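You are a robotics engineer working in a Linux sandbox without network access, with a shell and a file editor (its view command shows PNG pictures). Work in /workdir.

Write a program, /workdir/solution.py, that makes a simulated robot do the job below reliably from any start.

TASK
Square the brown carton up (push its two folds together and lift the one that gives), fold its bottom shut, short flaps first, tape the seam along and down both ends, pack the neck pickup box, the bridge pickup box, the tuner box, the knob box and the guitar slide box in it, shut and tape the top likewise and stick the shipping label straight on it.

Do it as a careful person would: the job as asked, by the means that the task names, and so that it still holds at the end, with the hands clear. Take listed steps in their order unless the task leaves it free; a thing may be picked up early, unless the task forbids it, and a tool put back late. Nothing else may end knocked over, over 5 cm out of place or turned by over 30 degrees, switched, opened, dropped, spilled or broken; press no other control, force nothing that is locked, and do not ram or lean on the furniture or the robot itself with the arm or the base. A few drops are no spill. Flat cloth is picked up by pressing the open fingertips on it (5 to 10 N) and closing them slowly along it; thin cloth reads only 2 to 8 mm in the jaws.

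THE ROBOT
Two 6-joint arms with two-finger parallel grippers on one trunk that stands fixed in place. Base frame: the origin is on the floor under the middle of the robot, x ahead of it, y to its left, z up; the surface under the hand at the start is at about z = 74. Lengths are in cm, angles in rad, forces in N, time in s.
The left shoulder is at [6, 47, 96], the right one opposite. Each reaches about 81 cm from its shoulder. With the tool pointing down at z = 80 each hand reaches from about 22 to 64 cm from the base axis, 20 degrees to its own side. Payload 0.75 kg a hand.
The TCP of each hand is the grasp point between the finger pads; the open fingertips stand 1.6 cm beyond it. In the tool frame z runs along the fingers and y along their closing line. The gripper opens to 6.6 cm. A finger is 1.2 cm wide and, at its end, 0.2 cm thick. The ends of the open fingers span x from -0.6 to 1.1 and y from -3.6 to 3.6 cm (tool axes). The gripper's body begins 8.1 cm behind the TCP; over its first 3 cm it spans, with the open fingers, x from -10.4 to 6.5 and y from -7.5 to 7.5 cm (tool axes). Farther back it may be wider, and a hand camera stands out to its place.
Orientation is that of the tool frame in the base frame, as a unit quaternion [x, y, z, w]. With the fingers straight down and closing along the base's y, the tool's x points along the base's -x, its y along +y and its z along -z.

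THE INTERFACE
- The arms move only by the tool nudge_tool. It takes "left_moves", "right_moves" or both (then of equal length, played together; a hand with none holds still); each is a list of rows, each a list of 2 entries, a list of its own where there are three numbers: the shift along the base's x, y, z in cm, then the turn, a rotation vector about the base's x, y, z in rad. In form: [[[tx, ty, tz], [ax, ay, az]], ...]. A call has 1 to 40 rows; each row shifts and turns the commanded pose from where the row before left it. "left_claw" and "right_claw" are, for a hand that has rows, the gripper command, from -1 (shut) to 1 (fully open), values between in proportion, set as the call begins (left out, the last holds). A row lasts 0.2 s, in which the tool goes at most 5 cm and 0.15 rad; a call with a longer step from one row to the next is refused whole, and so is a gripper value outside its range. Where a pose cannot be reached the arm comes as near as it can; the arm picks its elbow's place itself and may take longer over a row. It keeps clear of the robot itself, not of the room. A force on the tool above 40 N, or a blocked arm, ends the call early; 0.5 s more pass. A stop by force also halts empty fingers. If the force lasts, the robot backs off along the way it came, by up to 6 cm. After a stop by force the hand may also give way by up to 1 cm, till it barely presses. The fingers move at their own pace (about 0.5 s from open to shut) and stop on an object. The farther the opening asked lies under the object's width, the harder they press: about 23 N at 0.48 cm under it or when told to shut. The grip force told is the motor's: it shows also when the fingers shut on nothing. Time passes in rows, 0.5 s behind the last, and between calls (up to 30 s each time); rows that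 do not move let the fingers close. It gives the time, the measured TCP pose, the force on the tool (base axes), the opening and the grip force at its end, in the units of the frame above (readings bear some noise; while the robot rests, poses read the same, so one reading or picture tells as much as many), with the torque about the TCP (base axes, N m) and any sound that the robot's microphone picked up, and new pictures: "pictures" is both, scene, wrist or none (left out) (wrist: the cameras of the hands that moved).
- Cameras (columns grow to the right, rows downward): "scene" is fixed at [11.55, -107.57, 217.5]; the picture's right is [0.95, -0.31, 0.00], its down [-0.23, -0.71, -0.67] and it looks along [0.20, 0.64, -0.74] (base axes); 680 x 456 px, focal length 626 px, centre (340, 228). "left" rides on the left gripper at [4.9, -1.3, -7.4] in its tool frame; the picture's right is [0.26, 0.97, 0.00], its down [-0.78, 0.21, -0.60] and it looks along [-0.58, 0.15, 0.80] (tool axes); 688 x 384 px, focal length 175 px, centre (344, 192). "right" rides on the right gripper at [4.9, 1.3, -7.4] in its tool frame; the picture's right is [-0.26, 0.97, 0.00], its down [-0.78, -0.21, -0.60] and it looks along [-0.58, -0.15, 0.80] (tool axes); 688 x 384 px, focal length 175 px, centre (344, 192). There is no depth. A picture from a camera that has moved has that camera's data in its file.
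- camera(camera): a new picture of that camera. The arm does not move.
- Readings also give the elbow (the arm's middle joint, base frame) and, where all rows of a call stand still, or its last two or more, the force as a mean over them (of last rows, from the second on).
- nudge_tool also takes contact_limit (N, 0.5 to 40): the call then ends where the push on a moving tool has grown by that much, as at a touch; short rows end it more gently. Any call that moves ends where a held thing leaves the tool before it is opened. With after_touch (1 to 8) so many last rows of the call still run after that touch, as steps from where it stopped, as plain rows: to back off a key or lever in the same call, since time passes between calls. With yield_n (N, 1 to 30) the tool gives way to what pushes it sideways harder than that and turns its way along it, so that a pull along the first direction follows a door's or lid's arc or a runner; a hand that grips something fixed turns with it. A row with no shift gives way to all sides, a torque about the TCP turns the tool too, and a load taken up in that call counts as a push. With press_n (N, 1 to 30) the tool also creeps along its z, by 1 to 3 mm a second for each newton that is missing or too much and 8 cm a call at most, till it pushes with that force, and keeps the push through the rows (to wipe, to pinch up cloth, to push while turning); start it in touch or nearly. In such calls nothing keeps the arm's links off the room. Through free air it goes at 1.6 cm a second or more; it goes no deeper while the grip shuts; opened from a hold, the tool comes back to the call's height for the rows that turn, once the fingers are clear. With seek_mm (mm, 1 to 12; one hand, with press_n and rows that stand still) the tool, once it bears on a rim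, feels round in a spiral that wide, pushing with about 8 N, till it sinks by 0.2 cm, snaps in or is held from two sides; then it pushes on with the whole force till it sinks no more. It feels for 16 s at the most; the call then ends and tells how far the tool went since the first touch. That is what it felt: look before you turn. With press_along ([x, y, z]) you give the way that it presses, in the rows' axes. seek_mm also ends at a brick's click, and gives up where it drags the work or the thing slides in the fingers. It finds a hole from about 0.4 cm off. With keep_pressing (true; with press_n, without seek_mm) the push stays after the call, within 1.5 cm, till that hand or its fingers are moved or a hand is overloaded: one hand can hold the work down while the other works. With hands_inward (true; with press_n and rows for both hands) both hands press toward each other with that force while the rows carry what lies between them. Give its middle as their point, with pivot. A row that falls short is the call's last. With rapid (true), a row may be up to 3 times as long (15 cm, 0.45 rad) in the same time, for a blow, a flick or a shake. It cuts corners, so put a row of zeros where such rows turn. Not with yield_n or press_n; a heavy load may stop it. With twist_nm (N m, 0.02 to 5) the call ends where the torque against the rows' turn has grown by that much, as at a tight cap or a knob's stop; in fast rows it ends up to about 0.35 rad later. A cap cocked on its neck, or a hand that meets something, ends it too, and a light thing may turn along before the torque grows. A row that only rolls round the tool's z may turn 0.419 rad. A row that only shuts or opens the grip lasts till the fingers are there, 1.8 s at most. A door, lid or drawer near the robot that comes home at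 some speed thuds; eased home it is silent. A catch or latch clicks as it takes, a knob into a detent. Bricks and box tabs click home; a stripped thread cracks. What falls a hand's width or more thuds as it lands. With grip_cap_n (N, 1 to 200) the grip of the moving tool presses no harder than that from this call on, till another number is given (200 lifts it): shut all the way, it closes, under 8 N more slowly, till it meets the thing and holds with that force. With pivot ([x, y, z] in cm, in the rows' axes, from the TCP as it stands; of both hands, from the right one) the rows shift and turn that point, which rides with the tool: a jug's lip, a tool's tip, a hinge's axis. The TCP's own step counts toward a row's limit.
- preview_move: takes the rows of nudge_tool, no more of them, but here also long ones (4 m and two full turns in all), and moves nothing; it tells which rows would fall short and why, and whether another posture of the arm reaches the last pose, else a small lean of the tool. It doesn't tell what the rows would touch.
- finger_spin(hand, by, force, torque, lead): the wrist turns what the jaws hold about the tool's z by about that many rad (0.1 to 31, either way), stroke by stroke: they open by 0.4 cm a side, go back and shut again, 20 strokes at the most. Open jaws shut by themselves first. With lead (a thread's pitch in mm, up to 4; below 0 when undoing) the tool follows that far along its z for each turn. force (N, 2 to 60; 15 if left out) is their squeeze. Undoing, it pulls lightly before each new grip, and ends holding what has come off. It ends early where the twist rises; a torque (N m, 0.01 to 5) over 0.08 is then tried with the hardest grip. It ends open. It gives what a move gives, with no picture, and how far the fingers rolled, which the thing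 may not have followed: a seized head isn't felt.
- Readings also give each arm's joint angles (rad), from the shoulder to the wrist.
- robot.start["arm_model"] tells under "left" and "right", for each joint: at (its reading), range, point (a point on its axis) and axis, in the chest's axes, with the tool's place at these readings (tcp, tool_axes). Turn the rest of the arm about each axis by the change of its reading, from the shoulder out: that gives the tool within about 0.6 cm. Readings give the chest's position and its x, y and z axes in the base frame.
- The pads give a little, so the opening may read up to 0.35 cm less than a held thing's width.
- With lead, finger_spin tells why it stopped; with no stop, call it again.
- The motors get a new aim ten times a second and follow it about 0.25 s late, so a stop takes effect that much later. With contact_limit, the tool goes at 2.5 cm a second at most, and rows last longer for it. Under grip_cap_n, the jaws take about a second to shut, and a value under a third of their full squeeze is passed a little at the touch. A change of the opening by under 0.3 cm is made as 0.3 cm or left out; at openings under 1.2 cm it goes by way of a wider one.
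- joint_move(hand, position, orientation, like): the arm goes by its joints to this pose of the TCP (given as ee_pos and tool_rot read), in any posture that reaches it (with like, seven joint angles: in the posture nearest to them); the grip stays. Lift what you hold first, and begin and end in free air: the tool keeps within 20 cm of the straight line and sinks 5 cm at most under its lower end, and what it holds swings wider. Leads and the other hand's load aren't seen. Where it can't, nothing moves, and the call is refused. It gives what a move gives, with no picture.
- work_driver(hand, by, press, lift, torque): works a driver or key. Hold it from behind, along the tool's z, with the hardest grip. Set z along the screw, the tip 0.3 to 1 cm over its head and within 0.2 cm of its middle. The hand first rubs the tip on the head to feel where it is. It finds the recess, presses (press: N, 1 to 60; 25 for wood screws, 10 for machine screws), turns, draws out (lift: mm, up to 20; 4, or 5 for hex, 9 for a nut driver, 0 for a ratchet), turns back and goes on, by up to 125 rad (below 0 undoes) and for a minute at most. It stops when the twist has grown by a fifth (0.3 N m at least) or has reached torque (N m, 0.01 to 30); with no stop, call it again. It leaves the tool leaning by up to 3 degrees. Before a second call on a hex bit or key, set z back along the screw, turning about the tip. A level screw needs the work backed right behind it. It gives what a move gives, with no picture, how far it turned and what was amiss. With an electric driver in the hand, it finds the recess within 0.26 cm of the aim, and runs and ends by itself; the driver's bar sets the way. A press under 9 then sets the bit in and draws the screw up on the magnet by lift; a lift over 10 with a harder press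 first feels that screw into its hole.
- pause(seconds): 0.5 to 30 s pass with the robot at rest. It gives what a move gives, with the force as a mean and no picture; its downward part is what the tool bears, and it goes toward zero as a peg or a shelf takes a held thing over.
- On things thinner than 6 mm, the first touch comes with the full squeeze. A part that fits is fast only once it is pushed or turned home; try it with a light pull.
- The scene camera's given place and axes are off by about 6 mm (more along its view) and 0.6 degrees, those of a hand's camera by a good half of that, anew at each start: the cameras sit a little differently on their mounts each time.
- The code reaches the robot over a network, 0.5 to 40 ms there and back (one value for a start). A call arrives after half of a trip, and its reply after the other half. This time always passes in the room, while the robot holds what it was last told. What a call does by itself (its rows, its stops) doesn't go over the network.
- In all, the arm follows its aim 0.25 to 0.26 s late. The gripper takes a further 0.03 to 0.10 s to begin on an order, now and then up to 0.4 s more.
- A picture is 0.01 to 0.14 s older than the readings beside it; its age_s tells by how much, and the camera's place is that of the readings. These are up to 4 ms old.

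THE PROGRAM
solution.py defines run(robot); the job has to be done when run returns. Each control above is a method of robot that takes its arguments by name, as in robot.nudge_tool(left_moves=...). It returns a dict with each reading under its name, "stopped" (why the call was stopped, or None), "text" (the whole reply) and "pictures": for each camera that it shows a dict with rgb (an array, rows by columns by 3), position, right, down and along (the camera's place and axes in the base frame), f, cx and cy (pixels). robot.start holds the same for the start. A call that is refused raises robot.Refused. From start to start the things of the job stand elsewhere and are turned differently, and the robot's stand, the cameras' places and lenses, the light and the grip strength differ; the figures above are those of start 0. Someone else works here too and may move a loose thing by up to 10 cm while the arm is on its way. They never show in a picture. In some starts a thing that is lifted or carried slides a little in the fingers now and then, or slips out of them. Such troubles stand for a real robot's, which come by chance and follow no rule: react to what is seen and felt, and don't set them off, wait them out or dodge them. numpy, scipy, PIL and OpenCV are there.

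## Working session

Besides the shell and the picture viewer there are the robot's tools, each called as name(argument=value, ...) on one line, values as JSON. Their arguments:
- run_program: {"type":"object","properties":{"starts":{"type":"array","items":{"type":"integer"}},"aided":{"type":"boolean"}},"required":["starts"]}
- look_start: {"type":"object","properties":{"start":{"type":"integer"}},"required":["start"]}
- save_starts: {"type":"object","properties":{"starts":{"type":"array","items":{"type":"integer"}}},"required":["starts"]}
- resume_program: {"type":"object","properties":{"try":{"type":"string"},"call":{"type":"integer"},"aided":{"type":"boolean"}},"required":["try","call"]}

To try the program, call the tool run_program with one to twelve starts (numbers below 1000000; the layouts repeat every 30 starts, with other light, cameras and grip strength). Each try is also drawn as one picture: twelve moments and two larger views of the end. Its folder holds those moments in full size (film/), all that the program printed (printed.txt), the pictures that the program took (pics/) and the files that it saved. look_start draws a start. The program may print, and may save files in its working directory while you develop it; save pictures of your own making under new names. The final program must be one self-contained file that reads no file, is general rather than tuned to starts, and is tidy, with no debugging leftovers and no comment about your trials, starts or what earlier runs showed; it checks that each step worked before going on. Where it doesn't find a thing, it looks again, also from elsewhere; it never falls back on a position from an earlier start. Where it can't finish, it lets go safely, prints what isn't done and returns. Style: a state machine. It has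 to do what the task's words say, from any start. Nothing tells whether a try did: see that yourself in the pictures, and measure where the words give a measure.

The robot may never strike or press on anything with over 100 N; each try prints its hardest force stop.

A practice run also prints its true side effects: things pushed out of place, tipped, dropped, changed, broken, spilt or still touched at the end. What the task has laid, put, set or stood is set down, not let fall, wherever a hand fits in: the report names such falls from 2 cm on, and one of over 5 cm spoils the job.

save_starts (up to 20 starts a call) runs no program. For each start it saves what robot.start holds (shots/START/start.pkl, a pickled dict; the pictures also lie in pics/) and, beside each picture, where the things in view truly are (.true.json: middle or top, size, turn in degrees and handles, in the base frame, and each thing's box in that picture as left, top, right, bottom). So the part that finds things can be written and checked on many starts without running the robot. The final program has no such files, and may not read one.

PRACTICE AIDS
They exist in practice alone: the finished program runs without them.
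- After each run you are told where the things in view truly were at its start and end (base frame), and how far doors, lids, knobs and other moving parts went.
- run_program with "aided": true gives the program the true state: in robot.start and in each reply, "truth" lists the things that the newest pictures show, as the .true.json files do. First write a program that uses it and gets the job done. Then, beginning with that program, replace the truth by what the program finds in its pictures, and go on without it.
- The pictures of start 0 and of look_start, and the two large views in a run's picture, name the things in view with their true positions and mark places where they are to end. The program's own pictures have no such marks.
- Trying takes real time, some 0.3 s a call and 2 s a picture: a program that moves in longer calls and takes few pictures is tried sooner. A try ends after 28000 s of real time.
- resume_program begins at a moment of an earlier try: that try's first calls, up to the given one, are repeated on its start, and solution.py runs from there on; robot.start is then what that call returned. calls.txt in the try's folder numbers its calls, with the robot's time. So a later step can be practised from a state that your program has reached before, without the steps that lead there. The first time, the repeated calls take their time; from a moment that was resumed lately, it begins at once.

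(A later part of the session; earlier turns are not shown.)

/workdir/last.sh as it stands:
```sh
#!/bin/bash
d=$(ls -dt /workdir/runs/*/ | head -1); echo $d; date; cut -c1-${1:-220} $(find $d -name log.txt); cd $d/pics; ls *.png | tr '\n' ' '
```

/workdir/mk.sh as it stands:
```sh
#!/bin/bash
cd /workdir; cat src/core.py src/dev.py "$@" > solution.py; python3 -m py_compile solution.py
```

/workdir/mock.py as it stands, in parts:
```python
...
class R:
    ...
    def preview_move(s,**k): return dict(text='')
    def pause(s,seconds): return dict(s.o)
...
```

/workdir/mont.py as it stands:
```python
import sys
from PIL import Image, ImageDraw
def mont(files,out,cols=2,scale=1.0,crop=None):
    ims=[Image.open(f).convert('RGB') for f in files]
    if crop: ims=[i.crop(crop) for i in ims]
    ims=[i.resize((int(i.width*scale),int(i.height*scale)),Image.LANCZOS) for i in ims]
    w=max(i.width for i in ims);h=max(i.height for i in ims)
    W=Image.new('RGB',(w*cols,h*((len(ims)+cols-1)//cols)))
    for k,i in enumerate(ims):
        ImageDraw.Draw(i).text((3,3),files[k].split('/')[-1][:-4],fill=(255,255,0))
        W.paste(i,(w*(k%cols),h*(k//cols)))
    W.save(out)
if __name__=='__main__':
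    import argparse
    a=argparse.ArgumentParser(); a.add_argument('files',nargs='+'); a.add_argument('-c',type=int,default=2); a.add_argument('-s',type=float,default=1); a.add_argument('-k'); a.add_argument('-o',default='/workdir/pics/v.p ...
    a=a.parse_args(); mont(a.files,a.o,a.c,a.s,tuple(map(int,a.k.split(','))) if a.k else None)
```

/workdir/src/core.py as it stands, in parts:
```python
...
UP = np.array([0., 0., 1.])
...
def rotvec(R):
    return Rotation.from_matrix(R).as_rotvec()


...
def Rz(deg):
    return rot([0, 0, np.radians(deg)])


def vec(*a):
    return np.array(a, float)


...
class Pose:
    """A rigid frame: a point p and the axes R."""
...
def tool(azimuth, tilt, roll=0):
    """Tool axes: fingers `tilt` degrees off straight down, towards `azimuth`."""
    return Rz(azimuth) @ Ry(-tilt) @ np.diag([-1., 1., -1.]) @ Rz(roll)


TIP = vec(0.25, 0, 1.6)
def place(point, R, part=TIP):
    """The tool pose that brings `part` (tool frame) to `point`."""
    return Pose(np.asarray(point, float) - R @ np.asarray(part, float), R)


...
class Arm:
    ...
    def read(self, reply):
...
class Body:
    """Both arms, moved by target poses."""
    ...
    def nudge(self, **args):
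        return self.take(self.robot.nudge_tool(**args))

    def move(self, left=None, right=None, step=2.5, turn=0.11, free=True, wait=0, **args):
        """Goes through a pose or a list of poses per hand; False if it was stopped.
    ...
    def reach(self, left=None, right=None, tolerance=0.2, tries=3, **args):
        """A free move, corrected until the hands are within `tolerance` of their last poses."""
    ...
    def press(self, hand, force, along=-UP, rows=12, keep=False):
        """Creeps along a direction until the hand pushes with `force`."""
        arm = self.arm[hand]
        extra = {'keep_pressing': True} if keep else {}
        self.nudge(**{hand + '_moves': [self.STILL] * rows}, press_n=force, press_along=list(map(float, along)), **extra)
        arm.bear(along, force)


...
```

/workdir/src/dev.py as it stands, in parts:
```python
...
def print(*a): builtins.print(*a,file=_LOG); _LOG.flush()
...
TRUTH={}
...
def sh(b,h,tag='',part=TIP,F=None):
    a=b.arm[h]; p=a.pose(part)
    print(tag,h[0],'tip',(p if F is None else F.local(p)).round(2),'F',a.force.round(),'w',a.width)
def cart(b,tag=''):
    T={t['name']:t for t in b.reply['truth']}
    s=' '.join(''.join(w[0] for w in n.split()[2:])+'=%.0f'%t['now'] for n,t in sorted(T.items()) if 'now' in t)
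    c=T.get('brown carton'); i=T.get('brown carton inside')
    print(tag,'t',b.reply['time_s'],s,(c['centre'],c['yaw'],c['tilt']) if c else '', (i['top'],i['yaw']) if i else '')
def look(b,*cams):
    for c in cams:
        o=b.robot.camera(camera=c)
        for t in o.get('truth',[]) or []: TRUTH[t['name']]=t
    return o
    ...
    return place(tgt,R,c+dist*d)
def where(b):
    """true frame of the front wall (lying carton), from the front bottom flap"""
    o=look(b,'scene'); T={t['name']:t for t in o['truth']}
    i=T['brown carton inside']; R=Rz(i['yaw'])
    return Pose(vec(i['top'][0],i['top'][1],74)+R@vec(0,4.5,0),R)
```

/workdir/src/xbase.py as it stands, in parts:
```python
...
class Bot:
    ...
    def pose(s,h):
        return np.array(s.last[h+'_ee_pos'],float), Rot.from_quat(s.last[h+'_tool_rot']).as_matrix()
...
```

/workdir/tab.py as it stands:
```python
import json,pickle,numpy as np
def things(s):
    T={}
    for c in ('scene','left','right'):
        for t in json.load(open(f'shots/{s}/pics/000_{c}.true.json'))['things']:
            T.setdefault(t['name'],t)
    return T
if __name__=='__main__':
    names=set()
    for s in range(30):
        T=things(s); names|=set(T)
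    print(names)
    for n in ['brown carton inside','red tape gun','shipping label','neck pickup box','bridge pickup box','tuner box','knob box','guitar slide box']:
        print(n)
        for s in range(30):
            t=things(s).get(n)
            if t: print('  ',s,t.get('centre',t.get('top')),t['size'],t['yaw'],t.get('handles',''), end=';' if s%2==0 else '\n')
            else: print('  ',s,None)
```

View /workdir/pics/v.png

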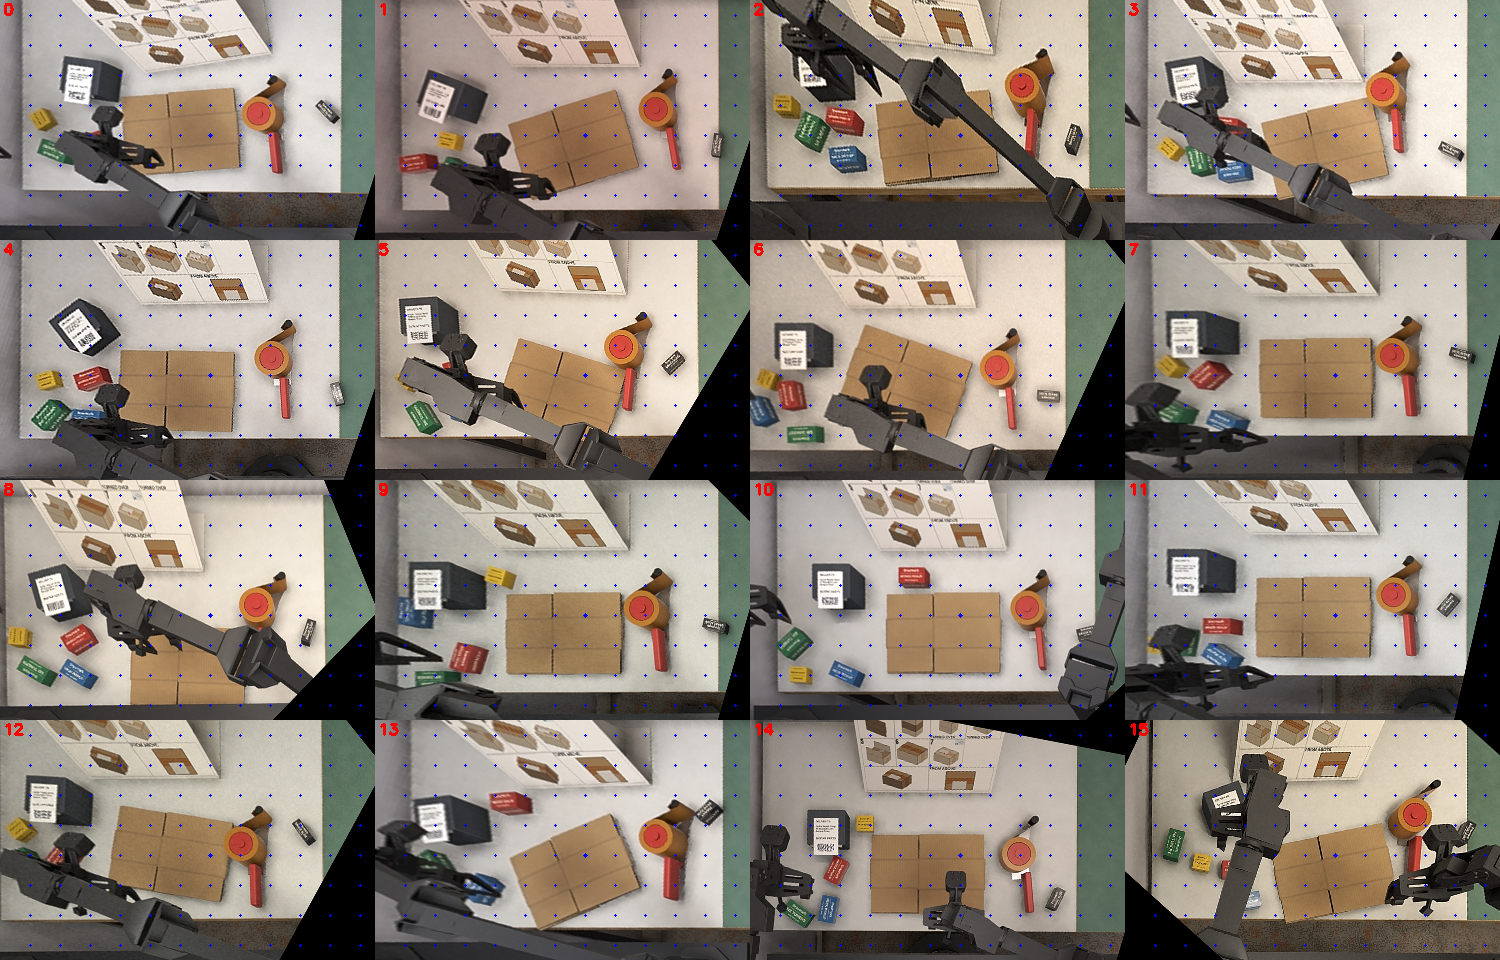

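```bash
cd /workdir; cat > src/e13.py <<'E'
import re
def scan(b,h,R,y,z):
    a=b.arm[h]; T=place((42,y,z),R)
    rows=[[(T.p-a.pose.p).tolist(),rotvec(T.R@a.pose.R.T).tolist()]]+[[[-1,0,0],[0,0,0]]]*26
    t=b.robot.preview_move(**{h+'_moves':rows})['text']
    m=re.search(r'\(row (\d+): ([^;]*)',t)
    return '  -  ' if not m else '%3d%s'%(43-int(m.group(1)),'b ' if 'body' in m.group(2) else 'p ' if 'posture' in m.group(2) else 's ' if 'stret' in m.group(2) else '? ')
def run(robot):
    b=Body(robot)
    b.move(left=Pose((40,25,95),tool(-20,20,20)),right=Pose((45,-30,100),tool(20,10,0)))
    for roll in (90,0,-90):
        for az in (0,-30,-60):
            print('roll',roll,'az',az,' | '.join(''.join(scan(b,'left',tool(az,t,roll),12,z) for t in (0,30,45,60)) for z in (74.5,82,92)))
    P=where(b); U,V=P.R[:,0],P.R[:,1]; Y=P.yaw+90
    F=vec(.25,-3.3,1.6)
    RL=tool(Y-25,45,110); RR=tool(Y+70,22,105)
    b.move(left=place(P(2,-15.5,8),RL),right=place(P(29,-3,9),RR,F),left_claw=-1,right_claw=1)
    b.move(left=place(P(2,-15.5,1.5),RL),right=place(P(28.7,-3,1.5),RR,F))
    b.press('left',5); sh(b,'left','touch',F=P); zl=b.left.pose(TIP)[2]-74
    b.press('right',5); sh(b,'right','touch',F,P); zr=b.right.pose(F)[2]-74
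    b.reach(left=place(P(2,-15,zl+.65),RL),right=place(P(28.5,-3,zr+.3),RR,F),tolerance=.15); sh(b,'left',F=P); sh(b,'right',part=F,F=P)
    b.move(left=place(P(2,-12,zl+.65),RL),step=.5); sh(b,'left',F=P); cart(b)
    b.press('left',10,keep=True,rows=8); sh(b,'left','pin',F=P); cart(b)
    P=where(b); U,V=P.R[:,0],P.R[:,1]
    b.move(right=place(P(26.2,-3,zr+.2),RR,F),step=.5,free=False); sh(b,'right',part=F,F=P); cart(b)
    def arc(a):
        t=np.radians(a); RR=tool(Y+70-a*.15,22+min(28,a*1.),105)
        return place(P(11+15.5*np.cos(t),-3,zr+15.5*np.sin(t)),RR,F-[0,0,min(1.8,a/12)])
    for A in ((5,10),(15,20,30),(45,60),(75,90)):
        b.move(right=[arc(a) for a in A],step=.7,free=False); sh(b,'right',part=F,F=P); cart(b,A[-1])
    b.move(right=[arc(a) for a in (75,60,45)],step=1.,free=False); cart(b)
    b.move(right=b.right.goal+U*4+UP*3,pictures='scene'); cart(b)
E
./mk.sh src/e13.py; python3 mock.py 7 r
```

```text
mock ok 18 calls 35 s
```

run_program(starts=[7], aided=true)

```text
start 7: the program ran to its end; ended at 35 s after 127 calls; force stops 0; side effects: ship carton left bottom is still touched; picture: runs/029_start7/film.png
truly, at the start (base frame, cm): neck pickup box middle [34.3, 33.8, 75.8], turned -113.0 degrees; brown carton inside top [44.3, 14.0, 82.3], turned -90.0 degrees; bridge pickup box middle [49.5, 39.4, 75.8], turned 130.0 degrees; tuner box middle [37.9, 51.3, 75.7], turned 65.0 degrees; knob box middle [52.6, 52.6, 75.3], turned -135.0 degrees; guitar slide box middle [56.0, -43.1, 75.5], turned 74.0 degrees; shipping label middle [59.3, 38.0, 81.5], turned -90.0 degrees; brown carton back bottom flap middle [39.7, -2.0, 75.1], turned to 0.0 degrees (shut 90.0, open 0.0); brown carton right bottom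 flap middle [40.1, -5.0, 74.5], turned to -0.0 degrees (shut 90.0, open 0.0); brown carton front bottom flap middle [39.7, 14.0, 74.2], turned to 0.0 degrees (shut 90.0, open 0.0); brown carton left bottom flap middle [40.1, 17.0, 74.8], turned to 0.0 degrees (shut 90.0, open 0.0); brown carton back wall middle [48.8, -2.0, 75.1], turned to 178.0 degrees (shut 90.0, open 0.0); brown carton right wall middle [48.8, -5.0, 74.5], turned to 2.0 degrees (shut 90.0, open 0.0); brown carton left wall middle [48.8, 17.0, 74.8], turned to 2.0 degrees (shut 90.0, open 0.0); brown carton back top flap middle [57.9, -2.0, 75.1], turned to 0.0 degrees (shut 90.0, open 0.0); brown carton right top flap middle [57.5, -5.0, 74.5], turned to -0.0 degrees (shut 90.0, open 0.0)
truly, at the end (base frame, cm): neck pickup box middle [34.3, 33.8, 75.8], turned -113.0 degrees; brown carton inside top [45.4, 14.8, 82.4], turned -84.0 degrees; bridge pickup box middle [49.5, 39.4, 75.8], turned 130.0 degrees; tuner box middle [37.9, 51.3, 75.7], turned 65.0 degrees; knob box middle [52.6, 52.6, 75.3], turned -135.0 degrees; guitar slide box middle [56.0, -43.1, 75.5], turned 74.0 degrees; shipping label middle [59.3, 38.0, 81.5], turned -90.0 degrees; brown carton front bottom flap middle [40.7, 14.4, 74.2], turned to -0.0 degrees (shut 90.0, open 0.0); brown carton left bottom flap middle [40.8, 17.4, 74.8], turned to 0.5 degrees (shut 90.0, open 0.0); brown carton left wall middle [49.5, 18.3, 74.9], turned to 2.0 degrees (shut 90.0, open 0.0); brown carton back bottom flap middle [42.3, -1.5, 75.1], turned to 0.0 degrees (shut 90.0, open 0.0); brown carton right bottom flap middle [43.0, -4.5, 74.5], turned to 0.1 degrees (shut 90.0, open 0.0); brown carton right wall middle [51.7, -3.7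, 74.5], turned to 2.0 degrees (shut 90.0, open 0.0); brown carton back wall middle [51.4, -0.6, 75.1], turned to 178.0 degrees (shut 90.0, open 0.0); red tape gun middle [51.2, -24.3, 76.9], turned 5.0 degrees; brown carton right top flap middle [60.4, -2.8, 74.5], turned to -0.2 degrees (shut 90.0, open 0.0)
truly, parts that move: brown carton back bottom flap turns from 90 (shut) to 0 (open) degrees: 0 at the start, 0 to 0 on the way, 0 at the end; brown carton right bottom flap turns from 90 (shut) to 0 (open) degrees: -0 at the start, -0 to 0.1 on the way, 0.1 at the end; brown carton front bottom flap turns from 90 (shut) to 0 (open) degrees: 0 at the start, -0.1 to 0 on the way, -0 at the end; brown carton left bottom flap turns from 90 (shut) to 0 (open) degrees: 0 at the start, 0 to 0.5 on the way, 0.5 at the end; brown carton back wall turns from 90 (shut) to 0 (open) degrees: 178 at the start, 178 to 178 on the way, 178 at the end; brown carton right wall turns from 90 (shut) to 0 (open) degrees: 2 at the start, 2 to 2 on the way, 2 at the end; brown carton left wall turns from 90 (shut) to 0 (open) degrees: 2 at the start, 2 to 2 on the way, 2 at the end; brown carton back top flap turns from 90 (shut) to 0 (open) degrees: 0 at the start, 0 to 0.6 on the way, 0.6 at the end
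```

```bash
cd /workdir; ./last.sh
```

```text
/workdir/runs/029_start7/
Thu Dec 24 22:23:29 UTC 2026
roll 90 az 0  23b  29b  31b  36b  |  20b  23b  26b  30b  |   -    -    -    -  
roll 90 az -30  23b  28b  32b  34b  |  20b  23b  26b  29b  |   -    -    -    -  
roll 90 az -60  22b  32?  42p  42?  |  19b  21b  42?  42p  |   -    -    -   42p 
roll 0 az 0  19b  27b  31b  37b  |  17b  18b  19b  29b  |   -    -    -    -  
roll 0 az -30  22b  27b  29b  34b  |  19b  20b  21b  28b  |   -    -    -    -  
roll 0 az -60  23b  26b  28?  35?  |  20b  21b  27?  29?  |   -    -    -   25? 
roll -90 az 0  23b  42?  42?  42?  |  20b  37?  42?  42?  |   -   28?  42?  42? 
roll -90 az -30  23b  34?  42?  42p  |  20b  23b  42?  29b  |   -    -   28?  42? 
roll -90 az -60  22b  26?  27?  28?  |  19b  21b  27?  27?  |   -    -    -   26? 
  TXT ["left hand out of reach, approached as far as the arm can: row 3 (row 3: the arm would meet the robot's body; short by 1.1 cm and 0.0 rad)"]
  TXT ["left hand out of reach, approached as far as the arm can: row 1 (row 1: the arm would meet the robot's body; short by 0.0 cm and 0.0 rad)"]
touch l tip [  2.07 -15.52   4.32] F [-3.  6.  4.] w 0.0
touch r tip [29.02 -3.03  0.22] F [-7. -6. 15.] w 6.6
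 l tip [  1.99 -14.99   4.94] F [ 3. -7. -7.] w 0.0
 r tip [28.58 -3.06  0.53] F [ 5.  3. -6.] w 6.6
 l tip [  1.99 -11.89   5.19] F [-4.  5.  4.] w 0.0
 t 16.9 bbf=0 bw=178 fbf=0 lbf=0 lw=2 rbf=-0 rtf=-0 rw=2  ([44.3, 14.0, 82.3], -90.0)
pin l tip [  1.97 -11.95   1.77] F [-3.  4.  5.] w 0.0
 t 19.1 bbf=0 bw=178 fbf=0 lbf=0 lw=2 rbf=-0 rtf=-0 rw=2  ([44.3, 14.0, 82.3], -90.0)
 r tip [26.8  -2.64  0.41] F [-10. -10.   3.] w 6.6
 t 20.6 bbf=0 btf=0 bw=178 fbf=-0 lbf=0 ltf=0 lw=2 rbf=-0  ([44.4, 14.0, 82.4], -90.0)
 r tip [26.91 -2.18  1.42] F [ 13.   5. -11.] w 6.6
10 t 22.1 bbf=0 btf=0 bw=178 fbf=-0 lbf=0 ltf=0 lw=2 rbf=-0  ([44.2, 14.1, 82.7], -89.0)
 r tip [22.99 -2.32  6.79] F [ 8.  6. -5.] w 6.6
30 t 24.7 bbf=0 btf=1 bw=178 fbf=-0 lbf=0 ltf=0 lw=2 rbf=0  ([45.4, 14.9, 82.3], -84.0)
 r tip [17.21 -2.13 12.66] F [ 1.  0. -4.] w 6.6
60 t 27.6 bbf=0 btf=1 bw=178 fbf=-0 ftf=-0 lbf=0 ltf=0 lw=2 rbf=0  ([45.4, 14.9, 82.4], -84.0)
 r tip [ 9.58 -2.16 14.48] F [-9. -9.  1.] w 6.6
90 t 30.5 bbf=0 btf=1 bw=178 fbf=-0 ftf=-0 lbf=0 ltf=0 lw=2 rbf=0  ([45.4, 14.9, 82.4], -84.0)
 t 33.4 bbf=0 btf=1 bw=178 fbf=-0 lbf=0 ltf=0 lw=2 rbf=0  ([45.4, 14.8, 82.4], -84.0)
 t 34.6 bbf=0 bw=178 fbf=-0 lbf=0 lw=2 rbf=0 rtf=-0 rw=2  ([45.4, 14.8, 82.4], -84.0)
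000_left.png 000_right.png 000_scene.png 110_scene.png 122_scene.png 131_scene.png 
```

```bash
cd /workdir; cat > src/e14.py <<'E'
def run(robot):
    b=Body(robot)
    P=where(b); U,V=P.R[:,0],P.R[:,1]; Y=P.yaw+90
    F=vec(.25,-3.3,1.6)
    RL=tool(Y,38,90); RR=tool(Y+70,22,105)
    b.move(left=place(P(2,-15.5,8),RL),right=place(P(29,-3,9),RR,F),left_claw=-1,right_claw=1)
    b.move(left=place(P(2,-15.5,1.5),RL),right=place(P(28.7,-3,1.5),RR,F))
    b.press('left',5); sh(b,'left','touch',F=P); zl=b.left.pose(TIP)[2]-74
    b.press('right',5); sh(b,'right','touch',F,P); zr=b.right.pose(F)[2]-74
    b.reach(left=place(P(2,-15,zl+.65),RL),right=place(P(28.5,-3,zr+.3),RR,F),tolerance=.15); sh(b,'left',F=P); sh(b,'right',part=F,F=P)
    b.move(left=place(P(2,-12,zl+.65),RL),step=.5); sh(b,'left',F=P); cart(b)
    b.press('left',10,keep=True,rows=8); sh(b,'left','pin',F=P); cart(b)
    P=where(b); U,V=P.R[:,0],P.R[:,1]
    b.move(right=place(P(26.2,-3,zr+.2),RR,F),step=.5,free=False); sh(b,'right',part=F,F=P); cart(b)
    def arc(a):
        t=np.radians(a); RR=tool(Y+70-a*.15,22+min(28,a*1.),105)
        return place(P(11+15.5*np.cos(t),-3,zr+15.5*np.sin(t)),RR,F-[0,0,min(1.8,a/12)])
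    for A in ((5,10),(15,20,30),(45,60),(75,90)):
        b.move(right=[arc(a) for a in A],step=.7,free=False); sh(b,'right',part=F,F=P); cart(b,A[-1])
    b.move(right=[arc(a) for a in (75,60,45)],step=1.,free=False); cart(b)
    b.move(right=b.right.goal+U*4+UP*3); cart(b)
    RL2=tool(Y-70,25,20)
    b.move(left=[b.left.goal+UP*2-V*1,place(P(-2,-17,14),tool(Y-30,35,60)),place(P(-12,0,14),RL2),place(P(-10,0,4.5),RL2)],left_claw=1); cart(b)
    b.move(left=place(P(6,0,4.5),RL2),step=1,pictures='scene'); cart(b)
    b.move(left=b.left.goal-U*4+UP*8)
    P=where(b); U,V=P.R[:,0],P.R[:,1]; Y=P.yaw+90; print(P.p,P.yaw)
    RL=tool(Y,45,90)
    b.move(left=[place(P(-14,-16,14),tool(Y-40,35,60)),place(P(-2,-15,8),RL),place(P(-2,-10.5,1.8),RL)],left_claw=-1)
    b.press('left',10,keep=True); sh(b,'left','pin',F=P); cart(b)
    def arc2(a):
        t=np.radians(a); RR=tool(Y+65,50,110)
        return place(P(11+13*np.cos(t)+.3*np.sin(t),-3,13*np.sin(t)-.3*np.cos(t)),RR)
    b.move(right=arc2(35)+U*4+UP*3,right_claw=-1); b.move(right=arc2(35)); cart(b)
    for top in (120,140,155):
        b.move(right=[arc2(a) for a in range(50 if top==120 else 75,top+1,5)],step=1.,free=False,pictures='scene'); sh(b,'right',F=P); cart(b,top)
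        b.move(right=[arc2(a) for a in range(top,54 if top==120 else 69,-5)],step=1.,free=False,wait=3); sh(b,'right',F=P); cart(b,'back')
E
./mk.sh src/e14.py; python3 mock.py 7 r
```

```text
mock ok 30 calls 94 s
```

run_program(starts=[7], aided=true)

```text
start 7: the program ran to its end; ended at 95 s after 33 calls; force stops 0; side effects: ship carton left bottom is still touched; picture: runs/030_start7/film.png
truly, at the start (base frame, cm): neck pickup box middle [34.3, 33.8, 75.8], turned -113.0 degrees; brown carton inside top [44.3, 14.0, 82.3], turned -90.0 degrees; bridge pickup box middle [49.5, 39.4, 75.8], turned 130.0 degrees; tuner box middle [37.9, 51.3, 75.7], turned 65.0 degrees; knob box middle [52.6, 52.6, 75.3], turned -135.0 degrees; guitar slide box middle [56.0, -43.1, 75.5], turned 74.0 degrees; shipping label middle [59.3, 38.0, 81.5], turned -90.0 degrees; brown carton back bottom flap middle [39.7, -2.0, 75.1], turned to 0.0 degrees (shut 90.0, open 0.0); brown carton right bottom flap middle [40.1, -5.0, 74.5], turned to -0.0 degrees (shut 90.0, open 0.0); brown carton front bottom flap middle [39.7, 14.0, 74.2], turned to 0.0 degrees (shut 90.0, open 0.0); brown carton left bottom flap middle [40.1, 17.0, 74.8], turned to 0.0 degrees (shut 90.0, open 0.0); brown carton back wall middle [48.8, -2.0, 75.1], turned to 178.0 degrees (shut 90.0, open 0.0); brown carton right wall middle [48.8, -5.0, 74.5], turned to 2.0 degrees (shut 90.0, open 0.0); brown carton left wall middle [48.8, 17.0, 74.8], turned to 2.0 degrees (shut 90.0, open 0.0); brown carton back top flap middle [57.9, -2.0, 75.1], turned to 0.0 degrees (shut 90.0, open 0.0); brown carton right top flap middle [57.5, -5.0, 74.5], turned to -0.0 degrees (shut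 90.0, open 0.0)
truly, at the end (base frame, cm): neck pickup box middle [34.3, 33.8, 75.8], turned -113.0 degrees; brown carton inside top [47.2, 11.0, 82.3], turned -83.0 degrees; bridge pickup box middle [49.5, 39.4, 75.8], turned 130.0 degrees; tuner box middle [37.9, 51.3, 75.7], turned 65.0 degrees; knob box middle [52.6, 52.6, 75.3], turned -135.0 degrees; guitar slide box middle [56.0, -43.1, 75.5], turned 74.0 degrees; shipping label middle [59.3, 38.0, 81.5], turned -90.0 degrees; brown carton left bottom flap middle [42.5, 13.5, 74.8], turned to 0.4 degrees (shut 90.0, open 0.0); brown carton front bottom flap middle [42.5, 10.4, 74.2], turned to -0.0 degrees (shut 90.0, open 0.0); brown carton left wall middle [51.2, 14.6, 74.8], turned to 2.0 degrees (shut 90.0, open 0.0); brown carton back wall middle [53.7, -4.2, 75.1], turned to 178.0 degrees (shut 90.0, open 0.0); brown carton back bottom flap middle [44.6, -5.4, 75.2], turned to -1.0 degrees (shut 90.0, open 0.0); brown carton right bottom flap middle [45.4, -8.4, 74.4], turned to -0.1 degrees (shut 90.0, open 0.0); brown carton back top flap middle [62.7, -3.1, 75.1], turned to 0.0 degrees (shut 90.0, open 0.0); brown carton right top flap middle [62.7, -6.1, 74.5], turned to 0.3 degrees (shut 90.0, open 0.0); brown carton left top flap middle [59.9, 15.7, 74.8], turned to -0.0 degrees (shut 90.0, open 0.0)
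truly, parts that move: brown carton back bottom flap turns from 90 (shut) to 0 (open) degrees: 0 at the start, -1.1 to 8.6 on the way, -1 at the end; brown carton right bottom flap turns from 90 (shut) to 0 (open) degrees: -0 at the start, -3.4 to -0 on the way, -0.1 at the end; brown carton front bottom flap turns from 90 (shut) to 0 (open) degrees: 0 at the start, -0.1 to 0 on the way, -0 at the end; brown carton left bottom flap turns from 90 (shut) to 0 (open) degrees: 0 at the start, -1.3 to 0.4 on the way, 0.4 at the end; brown carton back wall turns from 90 (shut) to 0 (open) degrees: 178 at the start, 90.6 to 178 on the way, 178 at the end; brown carton right wall turns from 90 (shut) to 0 (open) degrees: 2 at the start, 2 to 7.2 on the way, 2 at the end; brown carton left wall turns from 90 (shut) to 0 (open) degrees: 2 at the start, 2 to 89.4 on the way, 2 at the end; brown carton back top flap turns from 90 (shut) to 0 (open) degrees: 0 at the start, 0 to 0 on the way, 0 at the end
```

```bash
cd /workdir; ./last.sh
```

```text
/workdir/runs/030_start7/
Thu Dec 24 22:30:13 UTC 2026
touch l tip [  2.01 -15.35  -0.09] F [-2.  4.  6.] w 0.0
touch r tip [28.53 -3.39  0.22] F [-2. -2.  8.] w 6.6
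 l tip [  1.99 -14.94   0.65] F [ 2. -7. -6.] w 0.0
 r tip [28.51 -2.88  0.67] F [-6. -4.  3.] w 6.6
 l tip [  1.99 -12.     0.52] F [-4.  7.  4.] w 0.0
 t 15.8 bbf=0 bw=178 fbf=0 lbf=-0 lw=2 rbf=-0 rtf=-0 rw=2  ([45.6, 14.0, 82.4], -92.0)
pin l tip [  2.18 -11.83   0.27] F [-5.  5.  9.] w 0.0
 t 17.9 bbf=0 bw=178 fbf=-0 lbf=0 lw=2 rbf=-0 rtf=-0 rw=2  ([45.8, 13.9, 82.4], -92.0)
 r tip [26.71 -2.96  0.23] F [-11. -10.   6.] w 6.6
 t 19.5 bbf=0 btf=0 bw=178 fbf=-0 ftf=0 lbf=0 lw=2 rbf=-0  ([45.8, 14.0, 82.3], -92.0)
 r tip [26.69 -2.56  1.51] F [ 9.  3. -8.] w 6.6
10 t 20.9 bbf=0 btf=0 bw=174 fbf=-0 ftf=0 lbf=0 lw=6 rbf=-0  ([45.9, 14.0, 82.4], -92.0)
 r tip [24.22 -1.66  6.23] F [11.  4. -8.] w 6.6
30 t 23.2 bbf=0 btf=0 bw=153 fbf=0 ftf=0 lbf=0 lw=27 rbf=-0  ([46.1, 14.4, 82.4], -90.0)
 r tip [19.49 -0.69 11.29] F [ -6. -12.  -0.] w 6.6
60 t 26.1 bbf=9 btf=0 bw=130 fbf=-0 ftf=0 lbf=0 lw=50 rbf=-3  ([46.6, 14.8, 82.4], -88.0)
 r tip [10.32 -1.71 13.96] F [ -8. -11.   0.] w 6.6
90 t 29.0 bbf=-0 btf=0 bw=91 fbf=-0 ftf=0 lbf=0 ltf=0 lw=89 rbf=-1  ([46.8, 15.0, 82.3], -86.0)
 t 32.1 bbf=-0 btf=0 bw=132 fbf=-0 ftf=0 lbf=0 lw=48 rbf=-1  ([46.8, 15.0, 82.4], -86.0)
 t 33.0 bbf=-0 btf=0 bw=132 fbf=-0 ftf=0 lbf=0 lw=48 rbf=-1  ([46.8, 15.0, 82.4], -86.0)
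 t 37.5 bbf=-1 bw=152 fbf=-0 ftf=1 lbf=-1 ltf=-0 lw=28 rbf=-1  ([47.1, 15.3, 82.4], -87.0)
 t 41.2 bbf=-1 bw=173 fbf=0 ftf=1 lbf=-1 ltf=-0 lw=7 rbf=-0 rw=7  ([47.1, 11.1, 82.3], -83.0)
[51.57 11.65 74.  ] -83.0
pin l tip [ -1.61 -10.11   0.9 ] F [-5.  8. 13.] w 0.0
 t 49.8 bbf=-1 bw=178 fbf=-0 lbf=0 ltf=-0 lw=2 rbf=-0 rw=2  ([47.1, 11.1, 82.3], -83.0)
 t 52.3 bbf=-1 bw=178 fbf=-0 lbf=0 lw=2 rbf=-0 rtf=0 rw=2  ([47.1, 11.1, 82.3], -83.0)
 r tip [ 4.91 -2.85 11.39] F [-8. -8.  3.] w 0.0
120 t 59.2 bbf=-1 btf=0 bw=178 fbf=-0 ftf=0 lbf=0 ltf=-0 lw=2 rbf=-0  ([47.1, 11.1, 82.3], -83.0)
 r tip [19.01 -2.78 10.47] F [ 8.  4. -5.] w 0.0
back t 65.7 bbf=-1 btf=0 bw=178 fbf=-0 lbf=0 lw=2 rbf=-0 rtf=0  ([47.1, 11.1, 82.3], -83.0)
 r tip [ 1.45 -2.84  8.59] F [ -9. -10.   2.] w 0.0
140 t 72.5 bbf=-1 btf=0 bw=178 fbf=-0 ftf=0 lbf=0 ltf=-0 lw=2 rbf=-0  ([47.1, 11.1, 82.3], -83.0)
 r tip [15.99 -2.72 11.87] F [10.  7. -6.] w 0.0
back t 79.4 bbf=-1 btf=0 bw=178 fbf=-0 lbf=0 ltf=-0 lw=2 rbf=-0 rtf=0  ([47.2, 11.1, 82.3], -83.0)
 r tip [-0.47 -2.72  5.81] F [-10. -11.   4.] w 0.0
155 t 86.7 bbf=-1 btf=0 bw=178 fbf=-0 ftf=0 lbf=0 ltf=-0 lw=2 rbf=-0  ([47.2, 11.0, 82.3], -83.0)
 r tip [16.02 -2.68 11.93] F [ 9.  6. -4.] w 0.0
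back t 94.8 bbf=-1 btf=0 bw=178 fbf=-0 lbf=0 ltf=-0 lw=2 rbf=-0 rtf=0  ([47.2, 11.0, 82.3], -83.0)
000_left.png 000_right.png 000_scene.png 001_scene.png 015_scene.png 027_scene.png 029_scene.png 035_scene.png 038_scene.png 041_scene.png 
```

```bash
cd /workdir; python3 mont.py runs/030_start7/pics/027_scene.png runs/030_start7/pics/029_scene.png -c 2 -s 1; ls runs/030_start7/film; cat runs/030_start7/calls.txt | cut -c1-120 | head -40
```

```text
00_0s.png
01_5s.png
02_11s.png
03_18s.png
04_29s.png
05_38s.png
06_43s.png
07_50s.png
08_66s.png
09_79s.png
10_87s.png
11_95s.png
1 0.0 s camera
2 3.8 s nudge_tool
3 5.1 s nudge_tool
4 8.0 s nudge_tool
5 10.9 s nudge_tool
6 11.6 s nudge_tool
7 12.7 s nudge_tool
8 13.4 s nudge_tool
9 14.1 s nudge_tool
10 15.8 s nudge_tool
11 17.9 s nudge_tool
12 17.9 s camera
13 19.5 s nudge_tool
14 20.9 s nudge_tool
15 23.2 s nudge_tool
16 26.1 s nudge_tool
17 29.0 s nudge_tool
18 32.1 s nudge_tool
19 33.0 s nudge_tool
20 37.5 s nudge_tool
21 41.2 s nudge_tool
22 42.5 s nudge_tool
23 42.6 s camera
24 46.9 s nudge_tool
25 49.8 s nudge_tool
26 51.1 s nudge_tool
27 52.3 s nudge_tool
28 59.2 s nudge_tool
29 65.7 s nudge_tool
30 72.5 s nudge_tool
31 79.4 s nudge_tool
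32 86.7 s nudge_tool
33 94.8 s nudge_tool
```

View /workdir/pics/v.png

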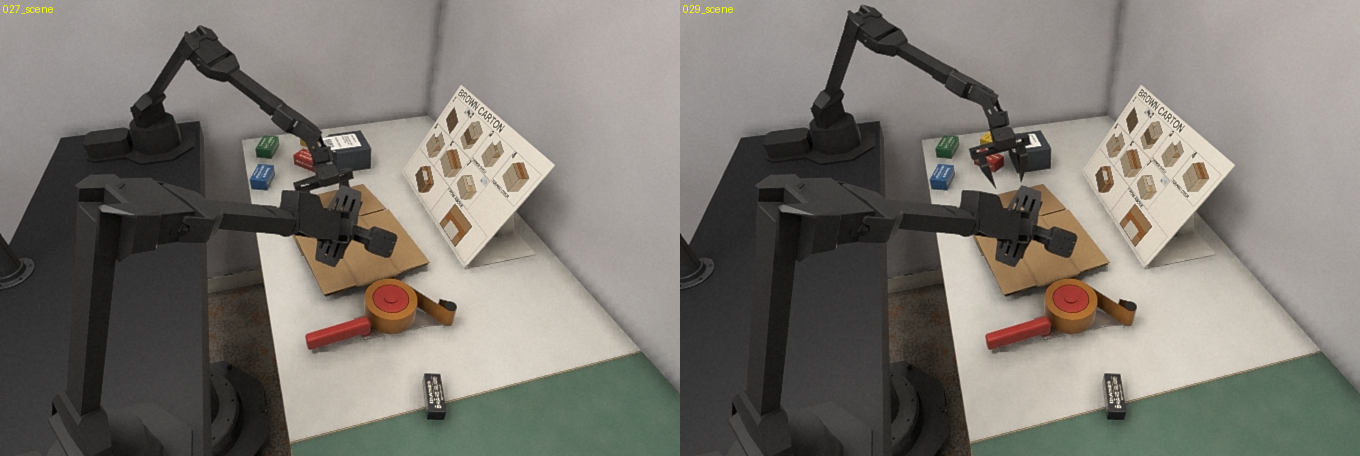

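```bash
cd /workdir; cat > src/e15.py <<'E'
def ang(b,tag):
    o=look(b,'scene'); T={t['name']:t for t in o['truth']}
    g=lambda n:T.get('brown carton '+n,{}).get('now')
    print(tag,'t',b.reply['time_s'],'lw',g('left wall'),'bw',g('back wall'),'rw',g('right wall'),T.get('brown carton inside',{}).get('yaw'))
def run(robot):
    b=Body(robot)
    P=where(b); U,V=P.R[:,0],P.R[:,1]; Y=P.yaw+90
    F=vec(.25,-3.3,1.6)
    b.press('left',10,keep=True,rows=4)
    def arc(a,r=14.5):
        t=np.radians(a); RR=tool(Y+60,50,105)
        return place(P(11+r*np.cos(t),-3,r*np.sin(t)),RR,F-[0,0,min(1.,max(0,(110-a)/20))])
    sh(b,'right',part=F,F=P); ang(b,'start')
    robot.pause(seconds=10)
    for top in (90,105,120):
        if top>90:
            b.move(right=[arc(a) for a in range(50,top+1,5)],step=1.,free=False); sh(b,'right',part=F,F=P); ang(b,top)
            robot.pause(seconds=2)
        for a in range(top-12,top-50,-12):
            b.move(right=arc(a),step=.7,free=False); cart(b,a)
        b.move(right=arc(45)+U*2); ang(b,'free'); robot.pause(seconds=10); ang(b,'later')
E
./mk.sh src/e15.py
```

```text
(no output)
```

resume_program(try="030_start7", call=17, aided=true)

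```text
start 7: the program crashed; ended at 29 s after 1 calls; force stops 0; side effects: ship carton right is still touched; ship carton front bottom is still touched; picture: runs/031_start7/film.png
truly, at the start (base frame, cm): neck pickup box middle [34.3, 33.8, 75.8], turned -113.0 degrees; brown carton inside top [44.3, 14.0, 82.3], turned -90.0 degrees; bridge pickup box middle [49.5, 39.4, 75.8], turned 130.0 degrees; tuner box middle [37.9, 51.3, 75.7], turned 65.0 degrees; knob box middle [52.6, 52.6, 75.3], turned -135.0 degrees; guitar slide box middle [56.0, -43.1, 75.5], turned 74.0 degrees; shipping label middle [59.3, 38.0, 81.5], turned -90.0 degrees; brown carton back bottom flap middle [39.7, -2.0, 75.1], turned to 0.0 degrees (shut 90.0, open 0.0); brown carton right bottom flap middle [40.1, -5.0, 74.5], turned to -0.0 degrees (shut 90.0, open 0.0); brown carton front bottom flap middle [39.7, 14.0, 74.2], turned to 0.0 degrees (shut 90.0, open 0.0); brown carton left bottom flap middle [40.1, 17.0, 74.8], turned to 0.0 degrees (shut 90.0, open 0.0); brown carton back wall middle [48.8, -2.0, 75.1], turned to 178.0 degrees (shut 90.0, open 0.0); brown carton right wall middle [48.8, -5.0, 74.5], turned to 2.0 degrees (shut 90.0, open 0.0); brown carton left wall middle [48.8, 17.0, 74.8], turned to 2.0 degrees (shut 90.0, open 0.0); brown carton back top flap middle [57.9, -2.0, 75.1], turned to 0.0 degrees (shut 90.0, open 0.0); brown carton right top flap middle [57.5, -5.0, 74.5], turned to -0.0 degrees (shut 90.0, open 0.0)
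truly, at the end (base frame, cm): brown carton middle [51.3, 15.3, 74.2], turned -86.0 degrees; neck pickup box middle [34.3, 33.8, 75.8], turned -113.0 degrees; bridge pickup box middle [49.5, 39.4, 75.8], turned 130.0 degrees; tuner box middle [37.9, 51.3, 75.7], turned 65.0 degrees; knob box middle [52.6, 52.6, 75.3], turned -135.0 degrees; guitar slide box middle [56.0, -43.1, 75.5], turned 74.0 degrees; shipping label middle [59.3, 38.0, 81.5], turned -90.0 degrees; brown carton front bottom flap middle [42.1, 14.7, 74.2], turned to -0.1 degrees (shut 90.0, open 0.0); brown carton right wall middle [52.0, 4.1, 82.4], turned to 89.4 degrees (shut 90.0, open 0.0); brown carton right bottom flap middle [43.3, 3.4, 82.3], turned to -0.9 degrees (shut 90.0, open 0.0); brown carton back wall middle [51.3, 15.2, 90.5], turned to 90.6 degrees (shut 90.0, open 0.0); brown carton back bottom flap middle [42.2, 14.6, 90.6], turned to -0.5 degrees (shut 90.0, open 0.0); brown carton right top flap middle [60.7, 4.7, 82.3], turned to -0.0 degrees (shut 90.0, open 0.0); brown carton left bottom flap middle [41.8, 25.8, 82.4], turned to 0.1 degrees (shut 90.0, open 0.0); brown carton back top flap middle [60.4, 15.8, 90.5], turned to 0.0 degrees (shut 90.0, open 0.0); brown carton left wall middle [50.5, 26.4, 82.4], turned to 89.4 degrees (shut 90.0, open 0.0)
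truly, parts that move: brown carton back bottom flap turns from 90 (shut) to 0 (open) degrees: 0 at the start, -0.5 to 8.6 on the way, -0.5 at the end; brown carton right bottom flap turns from 90 (shut) to 0 (open) degrees: -0 at the start, -3.4 to -0 on the way, -0.9 at the end; brown carton front bottom flap turns from 90 (shut) to 0 (open) degrees: 0 at the start, -0.1 to 0 on the way, -0.1 at the end; brown carton left bottom flap turns from 90 (shut) to 0 (open) degrees: 0 at the start, -0.1 to 0.1 on the way, 0.1 at the end; brown carton back wall turns from 90 (shut) to 0 (open) degrees: 178 at the start, 90.6 to 178 on the way, 90.6 at the end; brown carton right wall turns from 90 (shut) to 0 (open) degrees: 2 at the start, 2 to 89.4 on the way, 89.4 at the end; brown carton left wall turns from 90 (shut) to 0 (open) degrees: 2 at the start, 2 to 89.4 on the way, 89.4 at the end; brown carton back top flap turns from 90 (shut) to 0 (open) degrees: 0 at the start, 0 to 0 on the way, 0 at the end
Traceback (most recent call last):
  File "solution.py", line 324, in run
    P=where(b); U,V=P.R[:,0],P.R[:,1]; Y=P.yaw+90
  File "solution.py", line 316, in where
    i=T['brown carton inside']; R=Rz(i['yaw'])
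      ~^^^^^^^^^^^^^^^^^^^^^^^
KeyError: 'brown carton inside'
```

```bash
cd /workdir; ./last.sh 110
```

```text
/workdir/runs/031_start7/
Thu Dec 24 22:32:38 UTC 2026
024_scene.png 
```

```bash
cd /workdir; python3 - <<'E'
from tab import things
T=things(0)
for n in ('brown carton','brown carton inside','brown carton left wall','brown carton front bottom flap','red tape gun','shipping label'): print(T[n])
E
python3 - <<'E'
s=open('/workdir/src/dev.py').read()
s=s[:s.index('def where(b)')]+'''def where(b):
    """true frame of the front wall (lying carton)"""
    o=look(b,'scene'); T={t['name']:t for t in o['truth']}
    if 'brown carton' in T:
        c=T['brown carton']; return Pose(vec(c['centre'][0],c['centre'][1],74),Rz(c['yaw']))
    i=T['brown carton inside']; R=Rz(i['yaw'])
    return Pose(vec(i['top'][0],i['top'][1],74)+R@vec(0,4.5,0),R)
'''
open('/workdir/src/dev.py','w').write(s)
E
./mk.sh src/e15.py
```

```text
Traceback (most recent call last):
  File "<stdin>", line 3, in <module>
KeyError: 'brown carton'
```

resume_program(try="030_start7", call=17, aided=true)

```text
start 7: the program ran to its end; ended at 111 s after 34 calls; force stops 0; side effects: ship carton front bottom is still touched; picture: runs/032_start7/film.png
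truly, at the start (base frame, cm): neck pickup box middle [34.3, 33.8, 75.8], turned -113.0 degrees; brown carton inside top [44.3, 14.0, 82.3], turned -90.0 degrees; bridge pickup box middle [49.5, 39.4, 75.8], turned 130.0 degrees; tuner box middle [37.9, 51.3, 75.7], turned 65.0 degrees; knob box middle [52.6, 52.6, 75.3], turned -135.0 degrees; guitar slide box middle [56.0, -43.1, 75.5], turned 74.0 degrees; shipping label middle [59.3, 38.0, 81.5], turned -90.0 degrees; brown carton back bottom flap middle [39.7, -2.0, 75.1], turned to 0.0 degrees (shut 90.0, open 0.0); brown carton right bottom flap middle [40.1, -5.0, 74.5], turned to -0.0 degrees (shut 90.0, open 0.0); brown carton front bottom flap middle [39.7, 14.0, 74.2], turned to 0.0 degrees (shut 90.0, open 0.0); brown carton left bottom flap middle [40.1, 17.0, 74.8], turned to 0.0 degrees (shut 90.0, open 0.0); brown carton back wall middle [48.8, -2.0, 75.1], turned to 178.0 degrees (shut 90.0, open 0.0); brown carton right wall middle [48.8, -5.0, 74.5], turned to 2.0 degrees (shut 90.0, open 0.0); brown carton left wall middle [48.8, 17.0, 74.8], turned to 2.0 degrees (shut 90.0, open 0.0); brown carton back top flap middle [57.9, -2.0, 75.1], turned to 0.0 degrees (shut 90.0, open 0.0); brown carton right top flap middle [57.5, -5.0, 74.5], turned to -0.0 degrees (shut 90.0, open 0.0)
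truly, at the end (base frame, cm): brown carton middle [51.3, 15.2, 74.2], turned -86.0 degrees; neck pickup box middle [34.3, 33.8, 75.8], turned -113.0 degrees; brown carton inside top [46.8, 14.9, 82.4], turned -86.0 degrees; bridge pickup box middle [49.5, 39.4, 75.8], turned 130.0 degrees; tuner box middle [37.9, 51.3, 75.7], turned 65.0 degrees; knob box middle [52.6, 52.6, 75.3], turned -135.0 degrees; guitar slide box middle [56.0, -43.1, 75.5], turned 74.0 degrees; shipping label middle [59.3, 38.0, 81.5], turned -90.0 degrees; brown carton front bottom flap middle [42.1, 14.6, 74.2], turned to -0.1 degrees (shut 90.0, open 0.0); brown carton right wall middle [52.3, 0.0, 81.1], turned to 59.0 degrees (shut 90.0, open 0.0); brown carton right bottom flap middle [43.6, -0.7, 81.1], turned to -0.9 degrees (shut 90.0, open 0.0); brown carton left bottom flap middle [42.0, 21.7, 81.3], turned to 0.1 degrees (shut 90.0, open 0.0); brown carton right top flap middle [61.0, 0.6, 81.1], turned to -0.0 degrees (shut 90.0, open 0.0); brown carton back wall middle [51.8, 7.0, 88.3], turned to 121.0 degrees (shut 90.0, open 0.0); brown carton back bottom flap middle [42.7, 6.4, 88.3], turned to -0.5 degrees (shut 90.0, open 0.0); brown carton back top flap middle [60.9, 7.7, 88.3], turned to 0.0 degrees (shut 90.0, open 0.0)
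truly, parts that move: brown carton back bottom flap turns from 90 (shut) to 0 (open) degrees: 0 at the start, -0.5 to 0 on the way, -0.5 at the end; brown carton right bottom flap turns from 90 (shut) to 0 (open) degrees: -0 at the start, -0.9 to -0 on the way, -0.9 at the end; brown carton front bottom flap turns from 90 (shut) to 0 (open) degrees: 0 at the start, -0.3 to 0 on the way, -0.1 at the end; brown carton left bottom flap turns from 90 (shut) to 0 (open) degrees: 0 at the start, 0 to 0.1 on the way, 0.1 at the end; brown carton back wall turns from 90 (shut) to 0 (open) degrees: 178 at the start, 57.7 to 178 on the way, 121 at the end; brown carton right wall turns from 90 (shut) to 0 (open) degrees: 2 at the start, 2 to 122.3 on the way, 59 at the end; brown carton left wall turns from 90 (shut) to 0 (open) degrees: 2 at the start, 2 to 122.3 on the way, 59 at the end; brown carton back top flap turns from 90 (shut) to 0 (open) degrees: 0 at the start, 0 to 0 on the way, 0 at the end
```

```bash
cd /workdir; ./last.sh 110
```

```text
/workdir/runs/032_start7/
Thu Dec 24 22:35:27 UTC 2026
 r tip [11.54 -3.88 13.93] F [ -8. -10.   1.] w 6.6
start t 30.4 lw 89.5 bw 90.5 rw 89.5 -86.0
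78 t 42.2 bbf=-0 btf=0 bw=96 fbf=-0 ftf=0 lbf=0 ltf=0 lw=84 rbf=-1 rtf=-0 rw=84 ([51.3, 15.3, 74.2], -86.0, 0)
66 t 43.7 bbf=-0 btf=0 bw=108 fbf=-0 ftf=0 lbf=0 ltf=0 lw=72 rbf=-1 rtf=-0 rw=72 ([51.3, 15.3, 74.2], -86.0, 0
54 t 45.2 bbf=-0 btf=0 bw=121 fbf=-0 ftf=0 lbf=0 lw=59 rbf=-1 rtf=-0 rw=59 ([51.3, 15.3, 74.2], -86.0, 0) ([46
42 t 46.9 bbf=-0 btf=0 bw=132 fbf=-0 ftf=0 lbf=0 lw=48 rbf=-1 rtf=-0 rw=48 ([51.3, 15.3, 74.2], -86.0, 0) ([46
free t 47.6 lw None bw 132.5 rw 47.5 -86.0
later t 47.6 lw None bw 132.5 rw 47.5 -86.0
 r tip [ 7.15 -2.55 13.85] F [-11. -13.   1.] w 6.6
105 t 63.6 lw 108.1 bw 71.9 rw 108.1 -86.0
93 t 67.5 bbf=-0 btf=0 bw=82 fbf=-0 ftf=0 lbf=0 ltf=0 lw=98 rbf=-1 rtf=-0 rw=98 ([51.3, 15.3, 74.2], -86.0, 0)
81 t 69.0 bbf=-0 btf=0 bw=95 fbf=-0 ftf=0 lbf=0 ltf=0 lw=85 rbf=-1 rtf=-0 rw=85 ([51.3, 15.3, 74.2], -86.0, 0)
69 t 70.7 bbf=-0 btf=0 bw=108 fbf=-0 ftf=0 lbf=0 ltf=0 lw=72 rbf=-1 rtf=-0 rw=72 ([51.3, 15.3, 74.2], -86.0, 0
57 t 72.3 bbf=-0 btf=0 bw=120 fbf=-0 ftf=0 lbf=0 lw=60 rbf=-1 rtf=-0 rw=60 ([51.3, 15.3, 74.2], -86.0, 0) ([46
free t 73.2 lw None bw 128.7 rw 51.3 -86.0
later t 73.2 lw None bw 128.7 rw 51.3 -86.0
 r tip [ 3.93 -2.83 12.7 ] F [-12. -16.   0.] w 6.6
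120 t 90.7 lw 122.2 bw 57.8 rw 122.2 -86.0
108 t 95.0 bbf=-0 btf=0 bw=69 fbf=-0 ftf=0 lbf=0 ltf=0 lw=111 rbf=-1 rtf=-0 rw=111 ([51.3, 15.3, 74.2], -86.0,
96 t 96.3 bbf=-0 btf=0 bw=79 fbf=-0 ftf=0 lbf=0 ltf=0 lw=101 rbf=-1 rtf=-0 rw=101 ([51.3, 15.3, 74.2], -86.0, 
84 t 97.8 bbf=-0 btf=0 bw=91 fbf=-0 ftf=0 lbf=0 ltf=0 lw=89 rbf=-1 rtf=-0 rw=89 ([51.3, 15.3, 74.2], -86.0, 0)
72 t 99.3 bbf=-0 btf=0 bw=104 fbf=-0 ftf=0 lbf=0 ltf=0 lw=76 rbf=-1 rtf=-0 rw=76 ([51.3, 15.3, 74.2], -86.0, 0
free t 100.6 lw None bw 121.0 rw 59.0 -86.0
later t 100.6 lw None bw 121.0 rw 59.0 -86.0
024_scene.png 026_scene.png 035_scene.png 038_scene.png 041_scene.png 049_scene.png 052_scene.png 055_scene.png 063_scene.png 066_scene.png 
```

```bash
cd /workdir; cat >> src/dev.py <<'E'
def ang(b,tag=''):
    o=look(b,'scene'); T={t['name']:t for t in o['truth']}
    s=' '.join(''.join(w[0] for w in n.split()[2:])+'=%.0f'%t['now'] for n,t in sorted(T.items()) if 'now' in t and abs(t['now'])>1.5)
    c=T.get('brown carton')
    print(tag,'t',b.reply['time_s'],s,(c['centre'],c['yaw'],c['tilt']) if c else '')
E
cat > src/e16.py <<'E'
def run(robot):
    b=Body(robot)
    P=where(b); U,V=P.R[:,0],P.R[:,1]; Y=P.yaw+90
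    print(TRUTH.get('brown carton'),TRUTH.get('brown carton right wall'))
    F=vec(.25,-3.3,1.6)
    b.move(right=b.right.goal+U*8+UP*6)
    b.press('left',10,keep=True,rows=4)
    for i in range(2):
        b.nudge(left_moves=[[(vec(0,-.5,0)).tolist(),[0,0,0]]]*14,press_n=8,press_along=[0,0,-1],keep_pressing=True); sh(b,'left',F=P); ang(b)
    b.press('left',10,keep=True,rows=4)
    P=where(b); U,V=P.R[:,0],P.R[:,1]; Y=P.yaw+90
    def arc(a,r=14.):
        t=np.radians(a); RR=tool(Y+60,50,105)
        return place(P(11+r*np.cos(t),-3,r*np.sin(t)),RR,F-[0,0,min(1.,max(0,(110-a)/20))])
    b.move(right=arc(45)+U*2)
    for top in (140,155,168):
        b.move(right=[arc(a) for a in range(50,top+1,4)],step=1.,free=False); sh(b,'right',part=F,F=P); ang(b,top)
        b.move(right=[arc(a) for a in range(top,100,-5)],step=.7,free=False); ang(b,100)
        b.move(right=[arc(a) for a in range(100,55,-5)],step=.5,free=False); ang(b,55)
E
./mk.sh src/e16.py
```

```text
(no output)
```

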